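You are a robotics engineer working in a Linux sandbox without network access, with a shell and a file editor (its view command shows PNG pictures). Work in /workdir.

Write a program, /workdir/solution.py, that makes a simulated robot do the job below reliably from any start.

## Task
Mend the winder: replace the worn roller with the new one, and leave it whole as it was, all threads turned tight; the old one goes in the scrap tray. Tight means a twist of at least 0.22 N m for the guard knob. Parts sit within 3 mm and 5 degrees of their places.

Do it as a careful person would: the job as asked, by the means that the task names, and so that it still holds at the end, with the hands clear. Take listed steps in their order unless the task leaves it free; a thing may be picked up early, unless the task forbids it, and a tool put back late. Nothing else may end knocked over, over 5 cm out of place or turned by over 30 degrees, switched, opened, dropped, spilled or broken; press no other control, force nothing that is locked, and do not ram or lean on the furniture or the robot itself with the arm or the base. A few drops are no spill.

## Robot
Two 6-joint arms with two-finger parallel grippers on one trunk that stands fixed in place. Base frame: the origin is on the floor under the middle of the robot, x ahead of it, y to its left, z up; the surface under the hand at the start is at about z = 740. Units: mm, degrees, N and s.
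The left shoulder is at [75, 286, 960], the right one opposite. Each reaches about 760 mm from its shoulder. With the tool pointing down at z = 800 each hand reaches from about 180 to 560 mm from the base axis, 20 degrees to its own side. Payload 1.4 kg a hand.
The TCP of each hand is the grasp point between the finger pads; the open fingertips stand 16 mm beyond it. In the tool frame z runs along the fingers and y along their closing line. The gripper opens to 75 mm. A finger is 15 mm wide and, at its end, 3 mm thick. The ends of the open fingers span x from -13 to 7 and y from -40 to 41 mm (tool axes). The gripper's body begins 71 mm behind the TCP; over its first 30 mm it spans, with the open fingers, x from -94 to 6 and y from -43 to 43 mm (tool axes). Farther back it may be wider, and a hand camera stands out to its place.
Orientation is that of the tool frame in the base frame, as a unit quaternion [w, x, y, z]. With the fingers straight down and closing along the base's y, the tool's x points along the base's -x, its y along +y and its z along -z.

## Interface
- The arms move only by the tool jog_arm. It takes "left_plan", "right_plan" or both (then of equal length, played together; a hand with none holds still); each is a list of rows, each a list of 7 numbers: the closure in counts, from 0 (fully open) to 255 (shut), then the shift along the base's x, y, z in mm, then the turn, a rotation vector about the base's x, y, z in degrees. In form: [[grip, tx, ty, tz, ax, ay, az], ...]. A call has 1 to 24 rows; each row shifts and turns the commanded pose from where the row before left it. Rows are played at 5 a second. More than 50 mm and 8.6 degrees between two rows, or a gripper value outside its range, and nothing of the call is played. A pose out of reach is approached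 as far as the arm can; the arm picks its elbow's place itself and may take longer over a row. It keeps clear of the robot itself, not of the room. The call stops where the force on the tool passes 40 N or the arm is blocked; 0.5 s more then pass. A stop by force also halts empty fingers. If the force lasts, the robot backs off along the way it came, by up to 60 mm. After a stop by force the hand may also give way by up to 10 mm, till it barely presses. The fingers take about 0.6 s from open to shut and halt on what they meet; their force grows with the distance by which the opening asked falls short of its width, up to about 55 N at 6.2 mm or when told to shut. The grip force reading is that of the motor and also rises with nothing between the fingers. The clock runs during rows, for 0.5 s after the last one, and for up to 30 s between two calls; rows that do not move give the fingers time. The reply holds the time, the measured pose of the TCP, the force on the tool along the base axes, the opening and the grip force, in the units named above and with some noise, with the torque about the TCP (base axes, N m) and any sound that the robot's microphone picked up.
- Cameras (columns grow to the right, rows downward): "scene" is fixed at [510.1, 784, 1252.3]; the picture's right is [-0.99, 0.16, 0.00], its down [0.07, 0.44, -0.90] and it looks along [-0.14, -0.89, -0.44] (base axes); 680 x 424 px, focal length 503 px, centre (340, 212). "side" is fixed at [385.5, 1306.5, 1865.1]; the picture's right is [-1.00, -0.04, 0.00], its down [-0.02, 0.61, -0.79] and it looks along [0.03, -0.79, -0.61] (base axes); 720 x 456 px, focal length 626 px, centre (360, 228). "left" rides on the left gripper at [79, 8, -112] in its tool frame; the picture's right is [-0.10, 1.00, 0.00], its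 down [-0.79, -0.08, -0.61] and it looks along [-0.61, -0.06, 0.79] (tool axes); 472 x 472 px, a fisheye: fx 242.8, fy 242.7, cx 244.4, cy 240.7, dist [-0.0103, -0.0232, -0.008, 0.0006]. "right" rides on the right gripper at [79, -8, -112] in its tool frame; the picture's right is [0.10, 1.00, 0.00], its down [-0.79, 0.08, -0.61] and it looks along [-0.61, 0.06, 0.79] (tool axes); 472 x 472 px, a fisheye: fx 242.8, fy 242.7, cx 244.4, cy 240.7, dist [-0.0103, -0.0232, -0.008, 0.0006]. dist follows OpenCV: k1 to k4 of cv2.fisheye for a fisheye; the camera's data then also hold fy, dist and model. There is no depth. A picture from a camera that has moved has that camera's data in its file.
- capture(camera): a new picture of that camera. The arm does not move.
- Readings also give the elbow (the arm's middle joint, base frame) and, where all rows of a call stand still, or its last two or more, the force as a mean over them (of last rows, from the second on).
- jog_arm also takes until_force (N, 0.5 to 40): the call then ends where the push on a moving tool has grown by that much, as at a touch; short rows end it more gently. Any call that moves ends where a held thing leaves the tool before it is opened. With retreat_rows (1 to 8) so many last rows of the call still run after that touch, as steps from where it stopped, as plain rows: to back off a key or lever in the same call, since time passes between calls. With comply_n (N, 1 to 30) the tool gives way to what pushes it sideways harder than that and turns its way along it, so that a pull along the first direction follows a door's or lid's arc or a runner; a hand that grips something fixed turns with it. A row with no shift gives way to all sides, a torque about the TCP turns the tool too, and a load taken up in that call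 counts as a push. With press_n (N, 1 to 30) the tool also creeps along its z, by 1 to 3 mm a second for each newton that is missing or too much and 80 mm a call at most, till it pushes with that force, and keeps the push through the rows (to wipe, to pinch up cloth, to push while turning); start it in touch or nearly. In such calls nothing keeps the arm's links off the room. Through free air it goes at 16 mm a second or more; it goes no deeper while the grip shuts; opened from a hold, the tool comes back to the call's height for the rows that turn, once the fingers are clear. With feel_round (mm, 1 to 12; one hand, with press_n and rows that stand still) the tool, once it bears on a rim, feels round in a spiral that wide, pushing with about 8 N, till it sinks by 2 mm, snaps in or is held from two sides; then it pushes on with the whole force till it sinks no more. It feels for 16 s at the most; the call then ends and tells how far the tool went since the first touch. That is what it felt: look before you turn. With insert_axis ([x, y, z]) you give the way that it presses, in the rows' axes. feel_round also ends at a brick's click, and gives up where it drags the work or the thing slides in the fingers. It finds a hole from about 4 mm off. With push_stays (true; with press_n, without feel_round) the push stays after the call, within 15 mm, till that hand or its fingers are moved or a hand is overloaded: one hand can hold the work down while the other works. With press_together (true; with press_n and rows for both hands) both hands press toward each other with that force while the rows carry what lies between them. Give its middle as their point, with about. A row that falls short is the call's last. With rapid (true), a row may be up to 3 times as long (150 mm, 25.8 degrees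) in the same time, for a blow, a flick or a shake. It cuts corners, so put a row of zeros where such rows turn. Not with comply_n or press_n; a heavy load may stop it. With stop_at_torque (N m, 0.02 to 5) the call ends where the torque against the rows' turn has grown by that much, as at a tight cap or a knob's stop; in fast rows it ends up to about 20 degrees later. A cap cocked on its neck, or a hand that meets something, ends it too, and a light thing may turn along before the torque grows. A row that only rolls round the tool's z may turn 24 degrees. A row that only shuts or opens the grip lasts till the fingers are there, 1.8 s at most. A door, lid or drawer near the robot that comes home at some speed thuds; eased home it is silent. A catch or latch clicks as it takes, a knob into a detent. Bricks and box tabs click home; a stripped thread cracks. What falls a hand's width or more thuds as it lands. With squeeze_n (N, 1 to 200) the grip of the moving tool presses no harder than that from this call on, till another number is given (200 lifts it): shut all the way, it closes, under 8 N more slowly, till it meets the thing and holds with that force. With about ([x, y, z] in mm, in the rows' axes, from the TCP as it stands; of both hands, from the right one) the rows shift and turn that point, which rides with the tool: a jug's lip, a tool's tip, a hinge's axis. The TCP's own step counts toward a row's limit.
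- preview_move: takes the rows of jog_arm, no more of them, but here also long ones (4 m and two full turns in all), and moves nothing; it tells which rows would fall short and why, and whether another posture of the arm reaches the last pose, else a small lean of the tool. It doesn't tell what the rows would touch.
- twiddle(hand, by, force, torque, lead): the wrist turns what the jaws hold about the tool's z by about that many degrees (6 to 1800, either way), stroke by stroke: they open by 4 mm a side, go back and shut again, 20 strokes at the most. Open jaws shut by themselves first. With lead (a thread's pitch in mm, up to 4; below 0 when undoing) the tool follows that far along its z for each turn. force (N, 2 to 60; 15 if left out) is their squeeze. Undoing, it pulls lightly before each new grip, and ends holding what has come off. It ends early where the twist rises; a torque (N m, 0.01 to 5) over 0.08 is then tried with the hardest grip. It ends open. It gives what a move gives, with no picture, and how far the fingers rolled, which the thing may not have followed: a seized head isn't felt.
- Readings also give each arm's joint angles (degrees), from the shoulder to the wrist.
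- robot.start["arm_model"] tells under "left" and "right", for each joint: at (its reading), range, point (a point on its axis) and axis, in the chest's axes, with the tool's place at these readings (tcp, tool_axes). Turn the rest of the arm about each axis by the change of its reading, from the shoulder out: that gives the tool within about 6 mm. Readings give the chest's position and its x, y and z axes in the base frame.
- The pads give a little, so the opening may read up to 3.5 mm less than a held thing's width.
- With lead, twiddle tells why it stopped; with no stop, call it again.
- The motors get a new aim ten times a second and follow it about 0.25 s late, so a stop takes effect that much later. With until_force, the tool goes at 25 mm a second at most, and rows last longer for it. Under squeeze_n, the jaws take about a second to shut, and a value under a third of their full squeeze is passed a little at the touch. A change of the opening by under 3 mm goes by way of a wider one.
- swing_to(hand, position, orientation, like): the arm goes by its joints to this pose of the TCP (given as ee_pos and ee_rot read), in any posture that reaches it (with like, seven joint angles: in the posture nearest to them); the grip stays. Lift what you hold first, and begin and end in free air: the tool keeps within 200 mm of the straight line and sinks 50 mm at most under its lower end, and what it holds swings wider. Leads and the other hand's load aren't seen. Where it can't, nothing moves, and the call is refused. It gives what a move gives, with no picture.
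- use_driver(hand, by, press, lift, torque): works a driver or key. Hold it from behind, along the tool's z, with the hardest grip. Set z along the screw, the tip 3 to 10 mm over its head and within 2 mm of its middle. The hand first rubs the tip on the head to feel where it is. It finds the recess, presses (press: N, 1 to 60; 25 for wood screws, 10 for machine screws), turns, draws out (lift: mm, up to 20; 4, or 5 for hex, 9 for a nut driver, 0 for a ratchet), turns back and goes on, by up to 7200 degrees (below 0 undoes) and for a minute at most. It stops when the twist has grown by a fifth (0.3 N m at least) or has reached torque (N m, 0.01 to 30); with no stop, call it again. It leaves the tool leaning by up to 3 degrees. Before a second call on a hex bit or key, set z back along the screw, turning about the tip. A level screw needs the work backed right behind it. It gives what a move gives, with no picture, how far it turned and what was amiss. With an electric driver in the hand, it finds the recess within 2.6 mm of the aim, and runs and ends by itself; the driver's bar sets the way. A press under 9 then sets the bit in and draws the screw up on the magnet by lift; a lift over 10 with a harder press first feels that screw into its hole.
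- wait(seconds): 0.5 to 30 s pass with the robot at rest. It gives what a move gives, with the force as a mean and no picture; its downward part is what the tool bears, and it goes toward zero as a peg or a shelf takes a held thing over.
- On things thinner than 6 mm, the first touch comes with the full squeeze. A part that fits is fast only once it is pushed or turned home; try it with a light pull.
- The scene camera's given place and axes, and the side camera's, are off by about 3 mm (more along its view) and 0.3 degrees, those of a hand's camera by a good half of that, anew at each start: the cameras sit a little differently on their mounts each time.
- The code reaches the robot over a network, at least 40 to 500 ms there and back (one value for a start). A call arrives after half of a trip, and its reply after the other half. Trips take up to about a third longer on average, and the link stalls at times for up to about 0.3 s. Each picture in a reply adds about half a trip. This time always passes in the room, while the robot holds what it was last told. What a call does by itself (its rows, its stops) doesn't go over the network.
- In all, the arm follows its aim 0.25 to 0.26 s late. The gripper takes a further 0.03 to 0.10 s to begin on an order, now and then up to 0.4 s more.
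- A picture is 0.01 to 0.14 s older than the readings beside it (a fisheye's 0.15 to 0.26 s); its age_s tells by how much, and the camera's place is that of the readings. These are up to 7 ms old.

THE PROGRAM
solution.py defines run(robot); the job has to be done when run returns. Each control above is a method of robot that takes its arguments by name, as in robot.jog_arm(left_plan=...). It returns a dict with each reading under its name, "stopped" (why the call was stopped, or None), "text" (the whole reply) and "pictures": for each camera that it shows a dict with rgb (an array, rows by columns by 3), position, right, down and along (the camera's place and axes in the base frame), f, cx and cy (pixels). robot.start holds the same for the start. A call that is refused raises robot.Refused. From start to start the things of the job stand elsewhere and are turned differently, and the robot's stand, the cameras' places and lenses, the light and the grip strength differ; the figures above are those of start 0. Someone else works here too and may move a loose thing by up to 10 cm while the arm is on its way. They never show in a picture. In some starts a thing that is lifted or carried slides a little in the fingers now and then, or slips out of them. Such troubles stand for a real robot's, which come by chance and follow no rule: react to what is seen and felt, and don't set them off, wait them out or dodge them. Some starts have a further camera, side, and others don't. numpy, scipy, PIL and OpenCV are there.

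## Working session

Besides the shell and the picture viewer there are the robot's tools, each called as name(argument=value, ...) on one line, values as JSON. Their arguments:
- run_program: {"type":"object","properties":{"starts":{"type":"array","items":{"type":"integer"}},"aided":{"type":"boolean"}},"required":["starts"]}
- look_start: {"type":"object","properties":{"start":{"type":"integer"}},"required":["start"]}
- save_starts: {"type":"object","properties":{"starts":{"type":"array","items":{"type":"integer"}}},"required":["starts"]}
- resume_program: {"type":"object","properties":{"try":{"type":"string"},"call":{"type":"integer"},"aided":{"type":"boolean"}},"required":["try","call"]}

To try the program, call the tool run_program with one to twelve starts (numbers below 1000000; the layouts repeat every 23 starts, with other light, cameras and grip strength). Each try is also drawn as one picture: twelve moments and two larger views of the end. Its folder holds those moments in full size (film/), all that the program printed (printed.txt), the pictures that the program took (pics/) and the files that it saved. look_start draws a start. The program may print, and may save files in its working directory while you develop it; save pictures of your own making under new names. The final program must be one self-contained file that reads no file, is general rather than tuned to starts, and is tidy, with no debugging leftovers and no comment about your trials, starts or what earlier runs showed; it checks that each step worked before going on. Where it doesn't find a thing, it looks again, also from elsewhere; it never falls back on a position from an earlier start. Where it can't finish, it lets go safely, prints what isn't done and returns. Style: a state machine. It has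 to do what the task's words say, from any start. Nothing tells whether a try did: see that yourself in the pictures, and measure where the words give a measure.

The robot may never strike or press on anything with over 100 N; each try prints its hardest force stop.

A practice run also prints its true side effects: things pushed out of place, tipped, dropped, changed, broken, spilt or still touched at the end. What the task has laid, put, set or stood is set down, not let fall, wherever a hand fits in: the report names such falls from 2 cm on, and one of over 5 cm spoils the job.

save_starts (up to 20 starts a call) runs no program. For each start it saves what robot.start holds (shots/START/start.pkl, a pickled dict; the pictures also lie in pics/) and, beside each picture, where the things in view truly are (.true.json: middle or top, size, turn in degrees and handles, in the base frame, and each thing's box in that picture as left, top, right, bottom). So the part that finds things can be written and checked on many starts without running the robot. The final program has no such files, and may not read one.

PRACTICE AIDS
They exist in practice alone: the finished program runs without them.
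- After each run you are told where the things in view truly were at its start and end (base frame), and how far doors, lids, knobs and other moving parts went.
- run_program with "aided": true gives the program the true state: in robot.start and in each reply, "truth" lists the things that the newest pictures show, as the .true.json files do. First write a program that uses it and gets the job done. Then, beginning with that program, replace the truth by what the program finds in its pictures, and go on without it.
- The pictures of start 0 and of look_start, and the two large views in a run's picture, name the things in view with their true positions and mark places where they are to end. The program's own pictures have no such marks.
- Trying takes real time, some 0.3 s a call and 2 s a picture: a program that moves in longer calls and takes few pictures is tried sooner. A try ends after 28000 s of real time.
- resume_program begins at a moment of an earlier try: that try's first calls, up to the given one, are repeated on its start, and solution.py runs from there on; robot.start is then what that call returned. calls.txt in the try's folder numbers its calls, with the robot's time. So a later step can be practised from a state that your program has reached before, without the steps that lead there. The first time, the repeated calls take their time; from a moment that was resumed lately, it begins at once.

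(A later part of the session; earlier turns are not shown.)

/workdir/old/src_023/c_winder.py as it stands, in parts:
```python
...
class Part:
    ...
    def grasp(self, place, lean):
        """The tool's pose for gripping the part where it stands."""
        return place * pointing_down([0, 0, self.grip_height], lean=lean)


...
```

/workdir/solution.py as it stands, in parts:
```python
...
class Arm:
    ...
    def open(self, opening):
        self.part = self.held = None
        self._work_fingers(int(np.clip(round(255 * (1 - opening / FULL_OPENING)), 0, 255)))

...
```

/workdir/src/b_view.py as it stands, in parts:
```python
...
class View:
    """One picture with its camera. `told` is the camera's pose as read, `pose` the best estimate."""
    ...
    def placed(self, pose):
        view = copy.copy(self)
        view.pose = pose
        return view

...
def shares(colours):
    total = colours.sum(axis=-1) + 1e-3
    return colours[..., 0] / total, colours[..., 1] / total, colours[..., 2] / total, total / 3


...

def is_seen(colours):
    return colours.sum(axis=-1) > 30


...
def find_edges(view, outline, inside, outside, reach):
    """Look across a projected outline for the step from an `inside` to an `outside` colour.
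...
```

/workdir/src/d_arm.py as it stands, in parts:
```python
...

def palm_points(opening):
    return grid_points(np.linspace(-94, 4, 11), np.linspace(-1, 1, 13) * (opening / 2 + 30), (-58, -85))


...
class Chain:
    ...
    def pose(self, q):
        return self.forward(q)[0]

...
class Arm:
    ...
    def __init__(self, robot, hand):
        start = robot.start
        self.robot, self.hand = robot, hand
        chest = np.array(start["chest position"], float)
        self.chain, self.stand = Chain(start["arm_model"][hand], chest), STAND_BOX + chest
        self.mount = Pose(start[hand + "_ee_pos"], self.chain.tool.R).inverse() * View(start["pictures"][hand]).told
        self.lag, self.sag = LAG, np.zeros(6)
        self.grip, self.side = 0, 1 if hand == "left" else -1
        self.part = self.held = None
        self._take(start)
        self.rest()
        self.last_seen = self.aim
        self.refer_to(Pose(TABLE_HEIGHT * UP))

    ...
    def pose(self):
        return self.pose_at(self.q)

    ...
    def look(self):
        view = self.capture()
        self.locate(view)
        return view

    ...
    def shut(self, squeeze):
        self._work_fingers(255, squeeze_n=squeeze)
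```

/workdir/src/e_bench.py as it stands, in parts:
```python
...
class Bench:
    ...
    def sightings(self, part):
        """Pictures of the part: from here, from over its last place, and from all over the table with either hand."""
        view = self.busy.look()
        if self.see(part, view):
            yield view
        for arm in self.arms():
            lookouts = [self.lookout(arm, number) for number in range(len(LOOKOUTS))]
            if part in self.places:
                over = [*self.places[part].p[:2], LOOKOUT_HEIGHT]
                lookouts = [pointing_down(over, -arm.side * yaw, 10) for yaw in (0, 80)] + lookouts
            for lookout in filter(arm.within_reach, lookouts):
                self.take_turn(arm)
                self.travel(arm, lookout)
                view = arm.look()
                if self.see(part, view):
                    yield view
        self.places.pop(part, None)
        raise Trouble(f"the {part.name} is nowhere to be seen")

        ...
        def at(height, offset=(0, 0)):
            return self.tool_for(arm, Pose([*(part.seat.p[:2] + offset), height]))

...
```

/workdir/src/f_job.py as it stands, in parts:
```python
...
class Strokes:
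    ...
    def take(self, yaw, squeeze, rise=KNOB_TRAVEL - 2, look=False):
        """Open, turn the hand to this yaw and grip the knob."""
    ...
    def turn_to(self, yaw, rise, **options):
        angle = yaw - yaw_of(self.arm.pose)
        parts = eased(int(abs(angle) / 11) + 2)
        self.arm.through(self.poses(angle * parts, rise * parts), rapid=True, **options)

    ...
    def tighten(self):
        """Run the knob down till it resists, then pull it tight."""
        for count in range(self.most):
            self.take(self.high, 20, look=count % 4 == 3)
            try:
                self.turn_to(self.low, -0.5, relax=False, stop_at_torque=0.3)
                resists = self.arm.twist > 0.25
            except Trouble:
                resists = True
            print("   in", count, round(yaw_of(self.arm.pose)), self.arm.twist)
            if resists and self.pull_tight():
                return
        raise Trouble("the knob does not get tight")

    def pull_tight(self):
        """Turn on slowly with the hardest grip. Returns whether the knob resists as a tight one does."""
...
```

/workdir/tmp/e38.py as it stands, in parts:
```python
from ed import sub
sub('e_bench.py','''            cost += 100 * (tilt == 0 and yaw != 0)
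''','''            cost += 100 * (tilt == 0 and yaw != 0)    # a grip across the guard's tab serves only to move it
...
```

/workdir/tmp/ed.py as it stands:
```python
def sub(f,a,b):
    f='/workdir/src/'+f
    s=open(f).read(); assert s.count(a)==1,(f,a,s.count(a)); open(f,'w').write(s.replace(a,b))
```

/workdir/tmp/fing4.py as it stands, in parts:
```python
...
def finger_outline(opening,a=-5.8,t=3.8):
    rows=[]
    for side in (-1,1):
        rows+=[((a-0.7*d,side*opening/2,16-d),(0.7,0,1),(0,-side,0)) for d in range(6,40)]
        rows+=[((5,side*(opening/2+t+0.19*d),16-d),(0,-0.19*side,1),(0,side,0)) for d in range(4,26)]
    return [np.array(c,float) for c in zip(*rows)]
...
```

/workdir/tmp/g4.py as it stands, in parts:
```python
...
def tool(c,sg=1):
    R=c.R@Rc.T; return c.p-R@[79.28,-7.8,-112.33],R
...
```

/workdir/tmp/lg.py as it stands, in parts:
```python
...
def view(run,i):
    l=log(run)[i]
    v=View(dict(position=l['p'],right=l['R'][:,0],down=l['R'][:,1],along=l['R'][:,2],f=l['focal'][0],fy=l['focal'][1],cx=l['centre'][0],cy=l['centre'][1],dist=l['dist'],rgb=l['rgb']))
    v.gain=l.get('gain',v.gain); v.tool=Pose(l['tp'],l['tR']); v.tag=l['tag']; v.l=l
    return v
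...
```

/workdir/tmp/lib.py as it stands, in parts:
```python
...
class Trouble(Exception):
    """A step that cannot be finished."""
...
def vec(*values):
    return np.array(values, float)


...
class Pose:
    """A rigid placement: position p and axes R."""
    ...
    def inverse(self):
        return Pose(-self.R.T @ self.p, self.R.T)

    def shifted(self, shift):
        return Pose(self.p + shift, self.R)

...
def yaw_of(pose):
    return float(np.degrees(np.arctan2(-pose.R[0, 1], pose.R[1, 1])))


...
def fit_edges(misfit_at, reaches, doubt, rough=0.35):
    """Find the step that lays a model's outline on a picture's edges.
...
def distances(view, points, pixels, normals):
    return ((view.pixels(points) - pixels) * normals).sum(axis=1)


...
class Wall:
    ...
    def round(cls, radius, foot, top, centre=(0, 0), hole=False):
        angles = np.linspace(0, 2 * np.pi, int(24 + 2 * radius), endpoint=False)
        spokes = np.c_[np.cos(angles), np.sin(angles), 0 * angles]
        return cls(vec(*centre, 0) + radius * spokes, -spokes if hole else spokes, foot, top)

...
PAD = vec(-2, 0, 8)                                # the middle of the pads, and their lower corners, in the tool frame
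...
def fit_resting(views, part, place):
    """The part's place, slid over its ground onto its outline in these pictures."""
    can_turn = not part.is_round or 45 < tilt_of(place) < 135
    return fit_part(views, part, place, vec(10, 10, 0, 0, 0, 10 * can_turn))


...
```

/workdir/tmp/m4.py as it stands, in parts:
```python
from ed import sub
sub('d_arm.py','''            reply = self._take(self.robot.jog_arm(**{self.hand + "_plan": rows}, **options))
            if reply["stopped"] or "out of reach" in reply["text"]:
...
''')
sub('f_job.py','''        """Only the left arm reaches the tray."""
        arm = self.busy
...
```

```bash
cd /workdir/tmp && python3 - <<'E'
from ed import sub
sub('b_view.py','''def is_seen(colours):''','''def is_black(colours):
    r, g, b, light = shares(colours)
    return (light < 75) & (abs(r - g) < 0.06)


def is_seen(colours):''')
sub('d_arm.py','''def palm_points(opening):''','''def finger_outline(opening):
    """The fingers' inner and outer edges as the hand's camera sees them: points, tangents, outward directions."""
    rows = []
    for side in (-1, 1):
        rows += [((-5.8 - 0.7 * depth, side * opening / 2, 16 - depth), (0.7, 0, 1), (0, -side, 0))
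                 for depth in range(6, 40)]
        rows += [((5, side * (opening / 2 + 3.8 + 0.19 * depth), 16 - depth), (0, -0.19 * side, 1), (0, side, 0))
                 for depth in range(4, 26)]
    return [vec(*column) for column in zip(*rows)]


def fit_mount(view, mount, opening):
    """The hand camera's pose in the tool frame, shifted till its picture shows the fingers where they are."""
    def misfit_at(step, reach):
        edges = find_edges(view.placed(mount.shifted(step)), finger_outline(opening),
                           is_black, lambda colours: ~is_black(colours), reach)
        return lambda trial: distances(view.placed(mount.shifted(trial)), *edges)

    step, _, agreeing = fit_edges(misfit_at, (8, 4, 2, 2), 9 * np.eye(3))
    print("   mount", step, agreeing)
    return mount.shifted(step) if agreeing >= 70 else mount


def palm_points(opening):''')
sub('d_arm.py','''        self.mount = Pose(start[hand + "_ee_pos"], self.chain.tool.R).inverse() * View(start["pictures"][hand]).told
''','''        view, tool = View(start["pictures"][hand]), Pose(start[hand + "_ee_pos"], self.chain.tool.R)
        self.mount = fit_mount(view, tool.inverse() * view.told, start[hand + "_finger_gap"])
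''')
sub('e_bench.py','''        view = arm.look()
        measured, share = fit_resting([view], part, place)
''','''        view, across = arm.look(), arm.pose.R[:, 1]
        place = place.shifted(across * (across @ (arm.pose.at(PAD) - grasp.at(PAD))))    # centred by the fingers
        measured, share = fit_resting([view], part, place)
''')
sub('f_job.py','''            self.take(self.high, 20, look=count % 4 == 3)
            try:
                self.turn_to(self.low, -0.5, relax=False, stop_at_torque=0.3)
                resists = self.arm.twist > 0.25
            except Trouble:
                resists = True
            print("   in", count, round(yaw_of(self.arm.pose)), self.arm.twist)
            if resists and self.pull_tight():
                return
        raise Trouble("the knob does not get tight")
''','''            self.take(self.high, LIGHT_SQUEEZE, look=count % 4 == 3)
            for _ in range(2):
                if self.runs_freely():
                    break
                if self.pull_tight():
                    return
                self.arm.shut(LIGHT_SQUEEZE)
        raise Trouble("the knob does not get tight")

    def runs_freely(self):
        """Turn the knob down to the end of the stroke, unless something resists."""
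        try:
            self.turn_to(self.low, -0.5, relax=False, stop_at_torque=0.3)
        except Trouble:
            return False
        print("   in", round(yaw_of(self.arm.pose)), self.arm.twist)
        return self.arm.twist <= 0.25
''')
E
cd .. && head -8 src/f_job.py && cat build.sh && cat sum.sh dsum.sh
```

```text
# ---------------------------------------------------------------- the knob

KNOB_TRAVEL = KNOB.play
PULL = 8.0                 # mm that a light pull on the knob asks of the arm
TIGHT = 0.6                # N m as read: well over 0.22 N m, whatever the wrist's friction adds


class Strokes:
#!/bin/bash
cd /workdir; cat src/[a-x]_*.py tmp/dev.py $1 > solution.py
#!/bin/bash
# one line a state change or mishap, for the runs with this number
cd /workdir; for d in runs/$1_*; do echo "== $d $(grep -c '^STATE' $d/printed.txt) states: $(grep -E '^END' $d/printed.txt)"; grep -vE '^(  |STATE|END|---|$)' $d/printed.txt | cut -c1-${2:-260}; done
#!/bin/bash
for d in runs/$1_*; do echo "== $d $(grep -h '^END' $d/printed.txt)"; grep -E "^   DROP|^   placed|^[a-z_]+: |^TRACE|^   grasp.*tilt [1-9]|^Not done|^   STOP" $d/printed.txt | grep -v "stopped: DROP\|STOP.*DROP" | sed 's/np.float64//g; s/array//g; s/  */ /g' | cut -c1-170 | uniq | head -${2:-14}; done
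```

```bash
cd /workdir/tmp && python3 - <<'E'
from ed import sub
sub('f_job.py','''TIGHT = 0.6  ''','''LIGHT_SQUEEZE = 20.0       # N at which the fingers slip before they harm the thread
TIGHT = 0.6  ''')
E
cd .. && ./build.sh tmp/empty.py && python3 -c "import ast;ast.parse(open('solution.py').read())"
```

```text
(no output)
```

run_program(starts=[77,100,103,105,87,39,1,21])

```text
start 77: the program ran to its end; ended at 1201 s after 499 calls; force stops 0; side effects: none; picture: runs/045_start77/film.png
truly, at the start (base frame, mm): roller middle [266.0, 12.0, 752.0], turned -24.0 degrees; idler wheel middle [408.0, -50.0, 795.0], turned -90.0 degrees; spacer collar middle [363.0, -50.0, 814.0], turned -90.0 degrees; spacer collar middle [408.0, -50.0, 814.0], turned -90.0 degrees; roller guard middle [385.0, -72.0, 833.0], turned -90.0 degrees; guard knob middle [385.0, -105.0, 838.0], turned -90.0 degrees; worn roller middle [363.0, -50.0, 795.0], turned -90.0 degrees; scrap tray top [385.0, 240.0, 744.0], turned 0.0 degrees; scrap tray middle [385.0, 240.0, 754.0], turned 0.0 degrees
truly, at the end (base frame, mm): roller middle [363.0, -50.0, 795.0], turned -104.0 degrees; idler wheel middle [408.0, -50.0, 795.0], turned -90.0 degrees; spacer collar middle [362.0, -50.0, 814.0], turned -65.0 degrees; spacer collar middle [408.0, -50.0, 814.0], turned -90.0 degrees; roller guard middle [385.0, -71.0, 833.0], turned -90.0 degrees; guard knob middle [385.0, -105.0, 838.0], turned -39.0 degrees; worn roller middle [387.0, 246.0, 756.0], turned 97.0 degrees; scrap tray top [385.0, 248.0, 744.0], turned 0.0 degrees; scrap tray middle [385.0, 248.0, 754.0], turned 0.0 degrees
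------------------------------------------------------------------------------------------------------------------------------------------------------------------------------------------------------------------------------------------------------------------------------------------------------------------------------------------------------------------------------------------------------------------------------------------------------------------------------------------------------------------------------------------------------------------------------------------------------------------------------------------------------------------------------------------------------------------------------------------------------------------------------------------------------------------------------------------------------------------------------------------------------------------------------------------------------------------------------------------------------------------------------------------------------------------------------------------------------------------------------------------------------------------------------------------------------------------------------------------------------------------------------------------------------------------------------------------------------------------------------------------------------------------------------------------------------------------------------------------------------------------------------------------------------------------------------------------------------------------------------------------------------------------------------------------------------------------------------------------------------------------------------------------------------------------------------------------------------------------------------------------------------------------------------------------------------------------------------------------------------------------------------------------------------------------------------------------------------------------------------------------------------------------------------------------------------------------------------------------------------------------------------------------------------------------------------------------------------------------------------------------------------------------------------------------------------------------------------------------------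---------------------------------------------------------------------------------------------------

start 100: the program ran to its end; ended at 957 s after 369 calls; force stops 0; side effects: none; picture: runs/045_start100/film.png
truly, at the start (base frame, mm): roller middle [266.0, 12.0, 752.0], turned -24.0 degrees; idler wheel middle [408.0, -50.0, 795.0], turned -90.0 degrees; spacer collar middle [363.0, -50.0, 814.0], turned -90.0 degrees; spacer collar middle [408.0, -50.0, 814.0], turned -90.0 degrees; roller guard middle [385.0, -72.0, 833.0], turned -90.0 degrees; guard knob middle [385.0, -105.0, 838.0], turned -90.0 degrees; worn roller middle [363.0, -50.0, 795.0], turned -90.0 degrees; scrap tray top [385.0, 240.0, 744.0], turned 0.0 degrees; scrap tray middle [385.0, 240.0, 754.0], turned 0.0 degrees
truly, at the end (base frame, mm): roller middle [363.0, -50.0, 795.0], turned -104.0 degrees; idler wheel middle [408.0, -50.0, 795.0], turned -90.0 degrees; spacer collar middle [362.0, -50.0, 814.0], turned -90.0 degrees; spacer collar middle [408.0, -50.0, 814.0], turned -90.0 degrees; roller guard middle [385.0, -71.0, 833.0], turned -90.0 degrees; guard knob middle [385.0, -105.0, 838.0], turned -47.0 degrees; worn roller middle [383.0, 239.0, 756.0], turned 90.0 degrees; scrap tray top [385.0, 240.0, 744.0], turned 0.0 degrees; scrap tray middle [385.0, 240.0, 754.0], turned 0.0 degrees
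------------------------------------------------------------------------------------------------------------------------------------------------------------------------------------------------------------------------------------------------------------------------------------------------------------------------------------------------------------------------------------------------------------------------------------------------------------------------------------------------------------------------------------------------------------------------------------------------------------------------------------------------------------------------------------------------------------------------------------------------------------------------------------------------------------------------------------------------------------------------------------------------------------------------------------------------------------------------------------------------------------------------------------------------------------------------------------------------------------------------------------------------------------------------------------------------------------------------------------------------------------------------------------------------------------------------------------------------------------------------------------------------------------------------------------------------------------------------------------------------------------------------------------------------------------------------------------------------------------------------------------------------------------------------------------------------------------------------------------------------------------------------------------------------------------------------------------------------------------------------------------------------------------------------------------------------------------------------------------------------------------------------------------------------------------------------------------------------------------------------------------------------------------------------------------------------------------------------------------------------------------------------------------------------------------------------------------------------------------------------------------------------------------------------------------------------------------------------------------------------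---------------------------------------------------------------------------------------------------

start 103: the program ran to its end; ended at 855 s after 394 calls; force stops 0; side effects: none; picture: runs/045_start103/film.png
truly, at the start (base frame, mm): roller middle [572.0, -385.0, 752.0], turned -8.0 degrees; idler wheel middle [508.0, -50.0, 795.0], turned -90.0 degrees; spacer collar middle [463.0, -50.0, 814.0], turned -90.0 degrees; spacer collar middle [508.0, -50.0, 814.0], turned -90.0 degrees; roller guard middle [485.0, -72.0, 833.0], turned -90.0 degrees; guard knob middle [485.0, -105.0, 838.0], turned -90.0 degrees; worn roller middle [463.0, -50.0, 795.0], turned -90.0 degrees; scrap tray top [485.0, 240.0, 744.0], turned 0.0 degrees; scrap tray middle [485.0, 240.0, 754.0], turned 0.0 degrees
truly, at the end (base frame, mm): roller middle [462.0, -50.0, 795.0], turned 71.0 degrees; idler wheel middle [508.0, -50.0, 795.0], turned -90.0 degrees; spacer collar middle [462.0, -50.0, 814.0], turned -90.0 degrees; spacer collar middle [508.0, -50.0, 814.0], turned -90.0 degrees; roller guard middle [486.0, -72.0, 833.0], turned -90.0 degrees; guard knob middle [485.0, -105.0, 838.0], turned 117.0 degrees; worn roller middle [482.0, 241.0, 756.0], turned -90.0 degrees; scrap tray top [485.0, 240.0, 744.0], turned 0.0 degrees; scrap tray middle [485.0, 240.0, 754.0], turned 0.0 degrees; leaflet middle [767.0, -16.0, 873.0], turned -109.0 degrees
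------------------------------------------------------------------------------------------------------------------------------------------------------------------------------------------------------------------------------------------------------------------------------------------------------------------------------------------------------------------------------------------------------------------------------------------------------------------------------------------------------------------------------------------------------------------------------------------------------------------------------------------------------------------------------------------------------------------------------------------------------------------------------------------------------------------------------------------------------------------------------------------------------------------------------------------------------------------------------------------------------------------------------------------------------------------------------------------------------------------------------------------------------------------------------------------------------------------------------------------------------------------------------------------------------------------------------------------------------------------------------------------------------------------------------------------------------------------------------------------------------------------------------------------------------------------------------------------------------------------------------------------------------------------------------------------------------------------------------------------------------------------------------------------------------------------------------------------------------------------------------------------------------------------------------------------------------------------------------------------------------------------------------------------------------------------------------------------------------------------------------------------------------------------------------------------------------------------------------------------------------------------------------------------------------------------------------------------------------------------------------------------------------------------------------------------------------------------------------------------------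---------------------------------------------------------------------------------------------------

start 105: the program ran to its end; ended at 1003 s after 482 calls; force stops 0; side effects: none; picture: runs/045_start105/film.png
truly, at the start (base frame, mm): roller middle [497.0, -311.0, 752.0], turned 12.0 degrees; idler wheel middle [457.0, 0.0, 795.0], turned -90.0 degrees; spacer collar middle [413.0, 0.0, 814.0], turned -90.0 degrees; spacer collar middle [458.0, 0.0, 814.0], turned -90.0 degrees; roller guard middle [435.0, -22.0, 833.0], turned -90.0 degrees; guard knob middle [435.0, -55.0, 838.0], turned -90.0 degrees; worn roller middle [413.0, 0.0, 795.0], turned -90.0 degrees; scrap tray top [435.0, 290.0, 744.0], turned 0.0 degrees; scrap tray middle [435.0, 290.0, 754.0], turned 0.0 degrees
truly, at the end (base frame, mm): roller middle [412.0, 0.0, 795.0], turned 123.0 degrees; idler wheel middle [457.0, 0.0, 795.0], turned -90.0 degrees; spacer collar middle [412.0, 0.0, 814.0], turned -27.0 degrees; spacer collar middle [458.0, 0.0, 814.0], turned -90.0 degrees; roller guard middle [436.0, -21.0, 833.0], turned -90.0 degrees; guard knob middle [435.0, -55.0, 838.0], turned -47.0 degrees; worn roller middle [432.0, 291.0, 756.0], turned -80.0 degrees; scrap tray top [435.0, 290.0, 744.0], turned 0.0 degrees; scrap tray middle [435.0, 290.0, 754.0], turned 0.0 degrees; leaflet middle [726.0, 74.0, 873.0], turned -102.0 degrees
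------------------------------------------------------------------------------------------------------------------------------------------------------------------------------------------------------------------------------------------------------------------------------------------------------------------------------------------------------------------------------------------------------------------------------------------------------------------------------------------------------------------------------------------------------------------------------------------------------------------------------------------------------------------------------------------------------------------------------------------------------------------------------------------------------------------------------------------------------------------------------------------------------------------------------------------------------------------------------------------------------------------------------------------------------------------------------------------------------------------------------------------------------------------------------------------------------------------------------------------------------------------------------------------------------------------------------------------------------------------------------------------------------------------------------------------------------------------------------------------------------------------------------------------------------------------------------------------------------------------------------------------------------------------------------------------------------------------------------------------------------------------------------------------------------------------------------------------------------------------------------------------------------------------------------------------------------------------------------------------------------------------------------------------------------------------------------------------------------------------------------------------------------------------------------------------------------------------------------------------------------------------------------------------------------------------------------------------------------------------------------------------------------------------------------------------------------------------------------------------------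---------------------------------------------------------------------------------------------------

start 87: the program ran to its end; ended at 868 s after 432 calls; force stops 0; side effects: none; picture: runs/045_start87/film.png
truly, at the start (base frame, mm): roller middle [397.0, -433.0, 752.0], turned 142.0 degrees; idler wheel middle [508.0, -150.0, 795.0], turned -90.0 degrees; roller guard middle [485.0, -172.0, 833.0], turned -90.0 degrees; guard knob middle [485.0, -205.0, 838.0], turned -90.0 degrees; worn roller middle [463.0, -150.0, 795.0], turned -90.0 degrees; scrap tray top [485.0, 140.0, 744.0], turned 0.0 degrees; scrap tray middle [485.0, 140.0, 754.0], turned 0.0 degrees
truly, at the end (base frame, mm): roller middle [463.0, -150.0, 795.0], turned 142.0 degrees; idler wheel middle [507.0, -150.0, 795.0], turned -90.0 degrees; spacer collar middle [462.0, -150.0, 814.0], turned -16.0 degrees; spacer collar middle [507.0, -150.0, 814.0], turned -90.0 degrees; roller guard middle [486.0, -171.0, 833.0], turned -90.0 degrees; guard knob middle [485.0, -205.0, 838.0], turned -48.0 degrees; worn roller middle [482.0, 142.0, 756.0], turned -15.0 degrees; scrap tray top [485.0, 140.0, 744.0], turned 0.0 degrees; scrap tray middle [485.0, 140.0, 754.0], turned 0.0 degrees
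------------------------------------------------------------------------------------------------------------------------------------------------------------------------------------------------------------------------------------------------------------------------------------------------------------------------------------------------------------------------------------------------------------------------------------------------------------------------------------------------------------------------------------------------------------------------------------------------------------------------------------------------------------------------------------------------------------------------------------------------------------------------------------------------------------------------------------------------------------------------------------------------------------------------------------------------------------------------------------------------------------------------------------------------------------------------------------------------------------------------------------------------------------------------------------------------------------------------------------------------------------------------------------------------------------------------------------------------------------------------------------------------------------------------------------------------------------------------------------------------------------------------------------------------------------------------------------------------------------------------------------------------------------------------------------------------------------------------------------------------------------------------------------------------------------------------------------------------------------------------------------------------------------------------------------------------------------------------------------------------------------------------------------------------------------------------------------------------------------------------------------------------------------------------------------------------------------------------------------------------------------------------------------------------------------------------------------------------------------------------------------------------------------------------------------------------------------------------------------------------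---------------------------------------------------------------------------------------------------

start 39: the program ran to its end; ended at 878 s after 364 calls; force stops 0; side effects: none; picture: runs/045_start39/film.png
truly, at the start (base frame, mm): roller middle [334.0, -202.0, 752.0], turned -23.0 degrees; idler wheel middle [458.0, -50.0, 795.0], turned -90.0 degrees; spacer collar middle [413.0, -50.0, 814.0], turned -90.0 degrees; spacer collar middle [458.0, -50.0, 814.0], turned -90.0 degrees; roller guard middle [435.0, -72.0, 833.0], turned -90.0 degrees; guard knob middle [435.0, -105.0, 838.0], turned -90.0 degrees; worn roller middle [413.0, -50.0, 795.0], turned -90.0 degrees; scrap tray top [435.0, 240.0, 744.0], turned 0.0 degrees; scrap tray middle [435.0, 240.0, 754.0], turned 0.0 degrees
truly, at the end (base frame, mm): roller middle [413.0, -50.0, 795.0], turned -23.0 degrees; idler wheel middle [458.0, -50.0, 795.0], turned -90.0 degrees; spacer collar middle [413.0, -50.0, 814.0], turned -19.0 degrees; spacer collar middle [458.0, -50.0, 814.0], turned -90.0 degrees; roller guard middle [436.0, -71.0, 833.0], turned -90.0 degrees; guard knob middle [435.0, -105.0, 838.0], turned -45.0 degrees; worn roller middle [433.0, 241.0, 756.0], turned 0.0 degrees; scrap tray top [435.0, 240.0, 744.0], turned 0.0 degrees; scrap tray middle [435.0, 240.0, 754.0], turned 0.0 degrees; leaflet middle [733.0, -91.0, 873.0], turned -98.0 degrees
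------------------------------------------------------------------------------------------------------------------------------------------------------------------------------------------------------------------------------------------------------------------------------------------------------------------------------------------------------------------------------------------------------------------------------------------------------------------------------------------------------------------------------------------------------------------------------------------------------------------------------------------------------------------------------------------------------------------------------------------------------------------------------------------------------------------------------------------------------------------------------------------------------------------------------------------------------------------------------------------------------------------------------------------------------------------------------------------------------------------------------------------------------------------------------------------------------------------------------------------------------------------------------------------------------------------------------------------------------------------------------------------------------------------------------------------------------------------------------------------------------------------------------------------------------------------------------------------------------------------------------------------------------------------------------------------------------------------------------------------------------------------------------------------------------------------------------------------------------------------------------------------------------------------------------------------------------------------------------------------------------------------------------------------------------------------------------------------------------------------------------------------------------------------------------------------------------------------------------------------------------------------------------------------------------------------------------------------------------------------------------------------------------------------------------------------------------------------------------------------------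---------------------------------------------------------------------------------------------------

start 1: the program ran to its end; ended at 787 s after 367 calls; force stops 0; side effects: none; picture: runs/045_start1/film.png
truly, at the start (base frame, mm): roller middle [412.0, -441.0, 752.0], turned -65.0 degrees; idler wheel middle [508.0, -100.0, 795.0], turned -90.0 degrees; spacer collar middle [463.0, -100.0, 814.0], turned -90.0 degrees; roller guard middle [485.0, -122.0, 833.0], turned -90.0 degrees; guard knob middle [485.0, -155.0, 838.0], turned -90.0 degrees; worn roller middle [463.0, -100.0, 795.0], turned -90.0 degrees; scrap tray top [485.0, 190.0, 744.0], turned 0.0 degrees; scrap tray middle [485.0, 190.0, 754.0], turned 0.0 degrees; leaflet middle [689.0, -157.0, 873.0], turned -84.0 degrees
truly, at the end (base frame, mm): roller middle [463.0, -100.0, 795.0], turned -65.0 degrees; idler wheel middle [508.0, -100.0, 795.0], turned -90.0 degrees; spacer collar middle [462.0, -100.0, 814.0], turned -29.0 degrees; spacer collar middle [508.0, -100.0, 814.0], turned -90.0 degrees; roller guard middle [484.0, -122.0, 833.0], turned -90.0 degrees; guard knob middle [485.0, -155.0, 838.0], turned -46.0 degrees; worn roller middle [486.0, 189.0, 756.0], turned -15.0 degrees; scrap tray top [485.0, 190.0, 744.0], turned 0.0 degrees; leaflet middle [689.0, -157.0, 873.0], turned -84.0 degrees; scrap tray middle [485.0, 190.0, 754.0], turned 0.0 degrees
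------------------------------------------------------------------------------------------------------------------------------------------------------------------------------------------------------------------------------------------------------------------------------------------------------------------------------------------------------------------------------------------------------------------------------------------------------------------------------------------------------------------------------------------------------------------------------------------------------------------------------------------------------------------------------------------------------------------------------------------------------------------------------------------------------------------------------------------------------------------------------------------------------------------------------------------------------------------------------------------------------------------------------------------------------------------------------------------------------------------------------------------------------------------------------------------------------------------------------------------------------------------------------------------------------------------------------------------------------------------------------------------------------------------------------------------------------------------------------------------------------------------------------------------------------------------------------------------------------------------------------------------------------------------------------------------------------------------------------------------------------------------------------------------------------------------------------------------------------------------------------------------------------------------------------------------------------------------------------------------------------------------------------------------------------------------------------------------------------------------------------------------------------------------------------------------------------------------------------------------------------------------------------------------------------------------------------------------------------------------------------------------------------------------------------------------------------------------------------------------------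---------------------------------------------------------------------------------------------------

start 21: the program ran to its end; ended at 745 s after 355 calls; force stops 0; side effects: none; picture: runs/045_start21/film.png
truly, at the start (base frame, mm): roller middle [249.0, -155.0, 752.0], turned 25.0 degrees; idler wheel middle [408.0, -150.0, 795.0], turned -90.0 degrees; roller guard middle [385.0, -172.0, 833.0], turned -90.0 degrees; guard knob middle [385.0, -205.0, 838.0], turned -90.0 degrees; worn roller middle [363.0, -150.0, 795.0], turned -90.0 degrees; scrap tray top [385.0, 140.0, 744.0], turned 0.0 degrees; scrap tray middle [385.0, 140.0, 754.0], turned 0.0 degrees
truly, at the end (base frame, mm): roller middle [363.0, -150.0, 795.0], turned 95.0 degrees; idler wheel middle [407.0, -150.0, 795.0], turned -90.0 degrees; spacer collar middle [363.0, -150.0, 814.0], turned -85.0 degrees; spacer collar middle [407.0, -150.0, 814.0], turned -90.0 degrees; roller guard middle [386.0, -171.0, 833.0], turned -90.0 degrees; guard knob middle [385.0, -205.0, 838.0], turned -45.0 degrees; worn roller middle [379.0, 143.0, 756.0], turned 60.0 degrees; scrap tray top [385.0, 140.0, 744.0], turned 0.0 degrees; scrap tray middle [385.0, 140.0, 754.0], turned 0.0 degrees
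------------------------------------------------------------------------------------------------------------------------------------------------------------------------------------------------------------------------------------------------------------------------------------------------------------------------------------------------------------------------------------------------------------------------------------------------------------------------------------------------------------------------------------------------------------------------------------------------------------------------------------------------------------------------------------------------------------------------------------------------------------------------------------------------------------------------------------------------------------------------------------------------------------------------------------------------------------------------------------------------------------------------------------------------------------------------------------------------------------------------------------------------------------------------------------------------------------------------------------------------------------------------------------------------------------------------------------------------------------------------------------------------------------------------------------------------------------------------------------------------------------------------------------------------------------------------------------------------------------------------------------------------------------------------------------------------------------------------------------------------------------------------------------------------------------------------------------------------------------------------------------------------------------------------------------------------------------------------------------------------------------------------------------------------------------------------------------------------------------------------------------------------------------------------------------------------------------------------------------------------------------------------------------------------------------------------------------------------------------------------------------------------------------------------------------------------------------------------------------------------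---------------------------------------------------------------------------------------------------
```

```bash
cd /workdir && ./dsum.sh 045 10 | cut -c1-150; for d in runs/045_*; do echo $d $(grep -h "mount" $d/printed.txt | tr -s ' ') "| tries:" $(grep -c "^   in \[" $d/printed.txt) "| twist" $(grep "^   twist" $d/printed.txt | tail -1); done; grep -h "grasp collar" runs/045_*/printed.txt | cut -c1-50
```

```text
== runs/045_start1 END call 367 t 786.8
 STOP 354 stopped in row 14 (right hand): the torque grew by the amount asked; the commanded pose is now the measured one
== runs/045_start100 END call 369 t 957.2
 STOP 357 stopped in row 20 (right hand): the torque grew by the amount asked; the commanded pose is now the measured one
== runs/045_start103 END call 394 t 854.6
 STOP 382 stopped in row 15 (right hand): the torque grew by the amount asked; the commanded pose is now the measured one
== runs/045_start105 END call 482 t 1003.2
 STOP 322 stopped in row 5 (right hand): the torque grew by the amount asked; the commanded pose is now the measured one
 STOP 333 stopped in row 9 (right hand): the torque grew by the amount asked; the commanded pose is now the measured one
 STOP 347 stopped in row 5 (right hand): the torque grew by the amount asked; the commanded pose is now the measured one
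 STOP 358 stopped in row 9 (right hand): the torque grew by the amount asked; the commanded pose is now the measured one
 STOP 376 stopped in row 5 (right hand): the torque grew by the amount asked; the commanded pose is now the measured one
 STOP 404 stopped in row 5 (right hand): the torque grew by the amount asked; the commanded pose is now the measured one
 STOP 415 stopped in row 9 (right hand): the torque grew by the amount asked; the commanded pose is now the measured one
 STOP 430 stopped in row 5 (right hand): the torque grew by the amount asked; the commanded pose is now the measured one
 STOP 445 stopped in row 5 (right hand): the torque grew by the amount asked; the commanded pose is now the measured one
 STOP 456 stopped in row 9 (right hand): the torque grew by the amount asked; the commanded pose is now the measured one
== runs/045_start21 END call 355 t 744.8
== runs/045_start39 END call 364 t 877.7
== runs/045_start77 END call 499 t 1201.2
 STOP 175 stopped in row 8 (left hand): the held thing left the tool; the commanded pose is now the measured one
scrap_worn_roller: the left arm was stopped: stopped in row 8 (left hand): the held thing left the tool; the commanded pose is now the measured one
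 placed [((0.81), ([-127., -128., 12.]), 0), ((0.78), ([-127., -128., 12.]), 14)]
fit_collar: the collar does not go over its pin
 STOP 317 stopped in row 17 (right hand): the held thing left the tool; the commanded pose is now the measured one
fit_collar: the right arm was stopped: stopped in row 17 (right hand): the held thing left the tool; the commanded pose is now the measured one
 placed [((0.71), ([-117., 33., 10.]), 90), ((0.77), ([-117., 33., 9.]), 2)]
 STOP 440 stopped in row 5 (right hand): the torque grew by the amount asked; the commanded pose is now the measured one
== runs/045_start87 END call 432 t 868.4
runs/045_start1 mount [ 0.79 2.72 -0.92] 100 mount [ 1.97 -1.09 -2.88] 105 STOP 354 stopped in row 14 (right hand): the torque grew by the amount asked; the commanded pose is now the measured one | tries: 3 | twist twist 44.5 0.64
runs/045_start100 mount [ 0.41 -0.98 -2.74] 110 mount [ 2.44 -1.11 -1.16] 104 STOP 357 stopped in row 20 (right hand): the torque grew by the amount asked; the commanded pose is now the measured one | tries: 5 | twist twist 44.5 0.67
runs/045_start103 mount [0.39 0.1 1.9 ] 106 mount [1.03 1.14 1.48] 93 STOP 382 stopped in row 15 (right hand): the torque grew by the amount asked; the commanded pose is now the measured one | tries: 5 | twist twist 43.9 0.61
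runs/045_start105 mount [-0.73 1.19 0.24] 106 mount [-0.74 -1.19 0.4 ] 104 STOP 322 stopped in row 5 (right hand): the torque grew by the amount asked; the commanded pose is now the measured one STOP 333 stopped in row 9 (right hand): the torque grew by the amount asked; the commanded pose is now the measured one STOP 347 stopped in row 5 (right hand): the torque grew by the amount asked; the commanded pose is now the measured one STOP 358 stopped in row 9 (right hand): the torque grew by the amount asked; the commanded pose is now the measured one STOP 376 stopped in row 5 (right hand): the torque grew by the amount asked; the commanded pose is now the measured one STOP 404 stopped in row 5 (right hand): the torque grew by the amount asked; the commanded pose is now the measured one STOP 415 stopped in row 9 (right hand): the torque grew by the amount asked; the commanded pose is now the measured one STOP 430 stopped in row 5 (right hand): the torque grew by the amount asked; the commanded pose is now the measured one STOP 445 stopped in row 5 (right hand): the torque grew by the amount asked; the commanded pose is now the measured one STOP 456 stopped in row 9 (right hand): the torque grew by the amount asked; the commanded pose is now the measured one | tries: 3 | twist twist 41.2 0.62
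runs/045_start21 mount [2.56 2.79 1.21] 107 mount [-0.56 -0.74 3.11] 100 | tries: 3 | twist twist 44.1 0.65
runs/045_start39 mount [-2.48 1.41 0.79] 101 mount [0.5 0.72 0.01] 110 | tries: 3 | twist twist 44.8 0.62
runs/045_start77 mount [ 0.68 -1.18 -0.7 ] 108 mount [ 0.71 0.35 -0.63] 101 STOP 440 stopped in row 5 (right hand): the torque grew by the amount asked; the commanded pose is now the measured one | tries: 10 | twist twist 35.5 0.65
runs/045_start87 mount [ 2.73 1.19 -1.95] 90 mount [-1. -0.39 0.68] 97 | tries: 7 | twist twist 46.9 0.61
   grasp collar 0.44 [-1.74  0.57 -0.    0.   -0. 
   grasp collar 0.76 [ 0.93  0.38 -0.   -0.    0. 
   grasp collar 0.58 [-0.21 -0.28  0.   -0.    0. 
   grasp collar 0.17 [-2.72  4.71  0.   -0.   -0. 
   grasp collar 0.46 [-2.14 -0.24  0.    0.   -0. 
   grasp collar 0.85 [ 0.33  0.14 -0.   -0.    0. 
   grasp collar 0.44 [-1.37  1.29  0.   -0.   -0. 
   grasp collar 0.96 [ 0.62  0.26 -0.   -0.    0. 
   grasp collar 0.44 [-1.74 -0.22 -0.   -0.   -0. 
   grasp collar 0.12 [-1.89  6.79  0.   -0.    0. 
   grasp collar 0.52 [-1.74  0.54  0.    0.    0. 
   grasp collar 0.56 [ 0.66  0.19 -0.   -0.   -0. 
   grasp collar 0.52 [-1.54  0.45  0.    0.    0. 
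   grasp collar 0.48 [-0.7   0.45  0.   -0.    0. 
   grasp collar 0.0 [0. 0. 0. 0. 0. 0.] lean 0 til
   grasp collar 0.0 [0. 0. 0. 0. 0. 0.] lean 0 til
   grasp collar 0.5 [-2.04  1.02 -0.    0.   -0.  
   grasp collar 0.57 [ 1.42  0.04 -0.   -0.    0. 
```

```bash
cd /workdir && sed -n '/STATE tighten_knob/,$p' runs/045_start103/printed.txt | cut -c1-110 | head -50; sed -n '/STATE fit_knob/,/STATE tighten_knob/p' runs/045_start103/printed.txt | cut -c1-110;  for s in 77 100 103 87; do echo == $s; sed -n '/STATE fit_new_roller/,/STATE fit_knob/p' runs/045_start$s/printed.txt | grep -E "STATE|   in|grasp|betw|lowered" | cut -c1-100; done
```

```text
STATE tighten_knob call 328 t 667.8
   strokes (np.int64(-60), np.int64(120), 5)
   in -60 0.11
   in -60 0.05
   in -59 0.07
  pic 70 call 344 r n 162 d 1.7 at [  1.4 -60.  110.1] 119
   in -59 0.12
   in -60 0.08
   in -60 0.08
   in -60 0.11
  pic 71 call 363 r n 167 d 0.6 at [  1.1 -59.2 110.9] 119
   in -60 0.09
   in -59 0.08
   in -60 0.08
   in -60 0.1
  pic 72 call 380 r n 163 d 0.4 at [  0.6 -59.  111.7] 119
   STOP 382 stopped in row 15 (right hand): the torque grew by the amount asked; the commanded pose is now the
   twist 48.6 0.46
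   twist 46.5 0.54
   twist 43.9 0.61
STATE inspect call 391 t 848.0
  pic 73 call 393 r n 193 d 1.5 at [ -9.9 -35.2 165. ] 1
   seat guard [-0.14  0.53  1.26  0.    0.   -0.  ]
   seat guard knob [-0.01  0.01 -1.68 -0.   -0.   -0.  ]
The winder is mended.
END call 394 t 854.6
--------------------------------------------------------------------------------------------------------------
STATE fit_knob call 299 t 613.1
   strokes (np.int64(-60), np.int64(120), 5)
  pic 64 call 303 r n 103 d 2.6 at [-118.1  -49.9   66.2] -70
  pic 65 call 305 r n 61 d 0.4 at [-116.9  -48.7   28.4] -70
   between guard knob 0.82 0.81
  pic 66 call 308 r n 61 d 0.9 at [-119.8  -51.3   22.5] -70
   grasp guard knob 0.7 [ 0.68 -0.69 -0.   -0.   -0.    0.  ] lean 5 tilt 0 gap 32.7
  pic 67 call 310 r n 73 d 0.1 at [-120.   -51.9   51.5] -70
   hold guard knob [0.69 0.69 0.47 0.42] [-0.01 -0.21 -0.38  0.09 -0.13  0.  ]
  pic 68 call 313 r n 196 d 2.2 at [ -1.7 -54.  132. ] 30
   hold guard knob [0.91 0.92 0.45 0.4 ] [ 0.3   0.1  -0.59 -0.26  0.69  0.  ]
  pic 69 call 315 r n 191 d 0.2 at [ -0.6 -55.8 117.6] 30
   over [ -0.2  -55.99  94.93]
   on [ -0.32 -56.52  93.3 ]
   turned [ -0.55 -53.77  92.94]
   pull 0.6
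STATE tighten_knob call 328 t 667.8
== 77
STATE fit_new_roller call 208 t 546.0
   between new roller 0.81 0.92
   grasp new roller 0.8 [-0.06  0.41  0.   -0.    0.    0.  ] lean 0 tilt 0 gap 42.9
   in [-24.25  -0.67  84.28] [-1.3, -1.3, 0.8]
   in [-23.41  -0.06  82.8 ] [-1.9, -1.6, 0.1]
   lowered 0 [ 1.05  1.16 -2.78]
STATE fit_collar call 242 t 618.0
   between collar 0.73 0.7
   grasp collar 0.48 [-0.7   0.45  0.   -0.    0.    0.  ] lean 0 tilt 0 gap 19.3
   in [-23.48  -0.42  83.89] [1.1, 0.2, 1.6]
   in [-24.79  -0.93  84.11] [-1.5, -0.7, 1.8]
   in [-23.06  -0.34  84.16] [-1.3, -1.1, 1.7]
   in [-25.85  -1.1   83.58] [-1.6, -1.5, 1.4]
   in [-24.11  -0.09  83.88] [0.2, -0.3, 2.1]
   in [-23.78  -3.27  83.8 ] [-1.3, -0.7, 3.0]
STATE fit_collar call 316 t 763.0
STATE fit_collar call 328 t 791.0
   between collar 0.55 0.42
   grasp collar 0.0 [0. 0. 0. 0. 0. 0.] lean 0 tilt 0 gap 17.9
   lowered 0 [-1.66 -1.13  2.31]
   between collar 0.73 0.58
   grasp collar 0.0 [0. 0. 0. 0. 0. 0.] lean 0 tilt 0 gap 18.2
   in [-22.46  -0.88  76.79] [1.0, 1.6, 0.3]
   lowered 0 [ 0.67 -0.34 -1.79]
STATE fit_guard call 370 t 874.9
   between guard 0.71 0.95
   grasp guard 0.75 [-0.11 -0.88  0.   -0.    0.   -0.  ] lean 0 tilt 0 gap 35.4
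   in [-1.47  4.82 80.66] [-2.5, -1.8, -2.0]
   lowered 0 [ 0.15 -0.03 -1.02]
STATE fit_knob call 403 t 937.6
== 100
STATE fit_new_roller call 188 t 506.4
   between new roller 0.81 0.9
   grasp new roller 0.83 [-0.21 -0.3  -0.   -0.    0.   -0.  ] lean 0 tilt 0 gap 43.0
   in [-22.9   -0.31  79.88] [-1.6, -1.7, -1.4]
   lowered 0 [ 0.82  1.01 -1.73]
STATE fit_collar call 213 t 562.8
   between collar 0.7 0.48
   grasp collar 0.17 [-2.72  4.71  0.   -0.   -0.    0.  ] lean 0 tilt 0 gap 19.3
   in [-23.96  -1.29  83.82] [-0.8, -1.0, 2.6]
   in [-24.51  -0.11  83.75] [-2.3, -1.0, 1.2]
   in [-21.81  -0.79  82.47] [-1.1, -0.2, 0.6]
   lowered 0 [ 1.63  0.32 -3.17]
STATE fit_guard call 252 t 638.8
   between guard 0.73 0.94
   grasp guard 0.79 [ 0.05 -0.84  0.   -0.    0.   -0.29] lean 0 tilt 0 gap 35.6
   in [-1.38  5.02 82.32] [-0.4, -1.1, -1.2]
   lowered 0 [ 0.06  0.15 -0.77]
STATE fit_knob call 285 t 705.7
== 103
STATE fit_new_roller call 192 t 427.0
   between new roller 0.61 0.86
   grasp new roller 0.62 [ 0.4  -1.01  0.   -0.    0.   -0.  ] lean 25 tilt 0 gap 43.3
   in [-22.54   0.14  86.63] [-2.9, -1.1, 3.1]
   in [-23.38  -0.71  86.8 ] [-1.8, -0.1, 2.0]
   in [-20.85   0.54  78.66] [-0.3, -0.1, -0.6]
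   lowered 0 [1.83 1.4  0.25]
STATE fit_collar call 242 t 517.6
   between collar 0.55 0.88
   grasp collar 0.85 [ 0.33  0.14 -0.   -0.    0.   -0.  ] lean 15 tilt 0 gap 18.9
   in [-22.53  -0.03  77.9 ] [1.5, 0.0, -0.4]
   lowered 0 [ 0.98 -0.08  0.29]
STATE fit_guard call 266 t 556.4
   between guard 0.57 0.93
   grasp guard 0.58 [ 0.1  -0.04 -0.    0.    0.   -0.15] lean 15 tilt 0 gap 35.5
   in [-1.88  5.1  82.56] [-2.2, -1.8, -0.6]
   lowered 0 [-0.39 -0.18  1.03]
STATE fit_knob call 299 t 613.1
== 87
STATE fit_new_roller call 193 t 403.8
   between new roller 0.75 0.88
   grasp new roller 0.71 [ 0.25 -0.04 -0.    0.    0.   -0.  ] lean 0 tilt 0 gap 43.6
   in [-23.87  -0.5   79.55] [-0.7, -0.2, 0.1]
   lowered 0 [ 0.03  0.38 -0.49]
STATE fit_collar call 222 t 454.2
   between collar 0.7 0.91
   grasp collar 0.57 [ 1.42  0.04 -0.   -0.    0.   -0.  ] lean 10 tilt 0 gap 18.6
   in [-23.08   0.34  80.61] [-0.7, -0.9, -0.7]
   lowered 0 [0.18 0.42 0.65]
STATE fit_guard call 247 t 491.6
   between guard 0.77 0.95
   grasp guard 0.71 [ 0.11 -0.22 -0.    0.    0.    0.2 ] lean 0 tilt 0 gap 35.6
   in [ 1.55  6.56 92.81] [-3.5, -1.1, 0.8]
   in [-1.79  6.23 87.21] [-0.1, -0.1, -0.4]
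   in [ 2.05  6.42 92.03] [0.1, -0.3, 1.7]
   in [-2.02  5.7  87.27] [-3.4, -1.8, -1.8]
   in [-1.11  5.93 83.37] [1.8, 1.7, -1.5]
   lowered 0 [0.21 0.03 0.42]
STATE fit_knob call 342 t 636.4
```

```bash
cd /workdir && grep -l "guard knob middle" -r runs --include=*.txt --include=*.json 2>/dev/null | head; for d in runs/045_* runs/044_* runs/031_* runs/030_*; do echo "$d $(grep -h '^   strokes' $d/printed.txt | tail -1 | sed 's/np.int64//g') unscrew-pulls $(sed -n '/STATE take_off_knob/,/STATE take_off_guard/p' $d/printed.txt | grep -c '   pull') in $(sed -n '/STATE tighten_knob/,$p' $d/printed.txt | grep -c '^   in ') stops $(sed -n '/STATE tighten_knob/,$p' $d/printed.txt | grep '^   STOP' | tail -1 | awk '{print $6}') $(grep '^   seat guard' $d/printed.txt | awk '{gsub(/[][]/," "); print ($3=="knob"? $6 : $5)}' | tr '\n' ' ')"; done; sed -n 1,200p tmp/dev.py | grep -n "truth" 
```

```text
runs/045_start1    strokes ((-60), (120), 5) unscrew-pulls 15 in 11 stops 14 1.51 -1.01 
runs/045_start100    strokes ((-60), (120), 0) unscrew-pulls 15 in 11 stops 20 0.76 -1.37 
runs/045_start103    strokes ((-60), (120), 5) unscrew-pulls 15 in 11 stops 15 1.26 -1.68 
runs/045_start105    strokes ((-60), (120), 0) unscrew-pulls 15 in 10 stops 9 0.82 -1.55 
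runs/045_start21    strokes ((-60), (120), 0) unscrew-pulls 15 in 12 stops  1.21 -1.65 
runs/045_start39    strokes ((-60), (120), 0) unscrew-pulls 15 in 12 stops  1.14 -1.63 
runs/045_start77    strokes ((-60), (120), 0) unscrew-pulls 15 in 12 stops 5 0.63 -0.97 
runs/045_start87    strokes ((-60), (120), 0) unscrew-pulls 15 in 12 stops  1.08 -1.64 
runs/044_start100    strokes ((-60), (120), 0) unscrew-pulls 15 in 12 stops  0.88 -0.85 
runs/044_start103    strokes ((-60), (120), 5) unscrew-pulls 15 in 12 stops 15 0.93 -1.79 
runs/044_start105    strokes ((-60), (120), 0) unscrew-pulls 15 in 27 stops 12 0.86 -1.73 
runs/044_start77    strokes ((-60), (120), 0) unscrew-pulls 15 in 12 stops  0.88 -0.96 
runs/044_start87    strokes ((-60), (120), 0) unscrew-pulls 15 in 14 stops 5 0.94 -1.75 
runs/031_start39    strokes ((-60), (120), 0) unscrew-pulls 15 in 12 stops  0.92 -1.75 
runs/031_start44    strokes ((-60), (120), 0) unscrew-pulls 15 in 12 stops  1.17 -1.34 
runs/031_start46    strokes ((-60), (120), 0) unscrew-pulls 15 in 12 stops  0.89 -1.43 
runs/031_start47    strokes ((-60), (120), 5) unscrew-pulls 15 in 12 stops 15 1.24 -1.5 
runs/031_start48    strokes ((-60), (120), 0) unscrew-pulls 15 in 16 stops 5 0.72 -1.27 
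runs/031_start49    strokes ((-60), (120), 0) unscrew-pulls 15 in 13 stops 4 1.06 -1.5 
runs/031_start51    strokes ((-60), (120), 5) unscrew-pulls 15 in 12 stops 18 0.85 -2.12 
runs/031_start52    strokes ((-60), (120), 5) unscrew-pulls 15 in 12 stops 15 0.75 -1.37 
runs/031_start53    strokes ((-60), (120), 5) unscrew-pulls 15 in 12 stops  0.48 -1.41 
runs/031_start55    strokes ((-60), (120), 0) unscrew-pulls 15 in 12 stops 20 1.32 -1.59 
runs/031_start56    strokes ((-60), (120), 5) unscrew-pulls 15 in 12 stops 14 1.32 -1.81 
runs/031_start60    strokes ((-60), (120), 5) unscrew-pulls 15 in 12 stops 17 1. -1.47 
runs/030_start27    strokes ((-60), (90), 15) unscrew-pulls 17 in 15 stops 9 0.86 -1.83 
runs/030_start39    strokes ((-60), (120), 0) unscrew-pulls 15 in 0 stops  
runs/030_start43    strokes ((-60), (120), 0) unscrew-pulls 15 in 12 stops  1.48 -1.58 
runs/030_start44    strokes ((-60), (120), 0) unscrew-pulls 15 in 0 stops  
runs/030_start45    strokes ((-60), (120), 0) unscrew-pulls 15 in 13 stops 5 0.52 -1.8 
runs/030_start50    strokes ((-60), (90), 10) unscrew-pulls 17 in 15 stops 5 0.74 -1.32 
runs/030_start54    strokes ((-60), (120), 0) unscrew-pulls 15 in 12 stops  0.59 -0.79 
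runs/030_start57    strokes ((-60), (120), 5) unscrew-pulls 15 in 12 stops 15 0.6 -1.53 
runs/030_start58    strokes ((-60), (120), 5) unscrew-pulls 15 in 12 stops 20 0.63 -1.6 
runs/030_start59    strokes ((-60), (120), 0) unscrew-pulls 15 in 18 stops 5 0.51 -1.26 
runs/030_start60    strokes ((-60), (120), 5) unscrew-pulls 15 in 13 stops 12 1.07 -1.47 
runs/030_start63    strokes ((-60), (120), 0) unscrew-pulls 15 in 13 stops 6 0.97 -1.45 
9:    def __init__(s,robot,n=0): s.r=robot; s.n=n; s.start=robot.start; s.Refused=robot.Refused; s.t=robot.start.get('t',0); s.truth=None; s.state=''
14:            if name=='capture': s.truth=r.get('truth')
25:    LOG.append(dict(tag=f'{R.state} {sys._getframe(2).f_code.co_name}',n=n,call=R.n,t=R.t,hand=arm.hand,rgb=v.rgb.astype(np.uint8),gain=v.gain,p=v.pose.p,R=v.pose.R,focal=v.focal,centre=v.centre,dist=v.dist,q=arm.q,gap=arm.gap,tp=t.p,tR=t.R,d=p0.to(t),truth=R.truth,part=arm.part and arm.part.name,held=arm.held and (arm.held.p,arm.held.R)))
```

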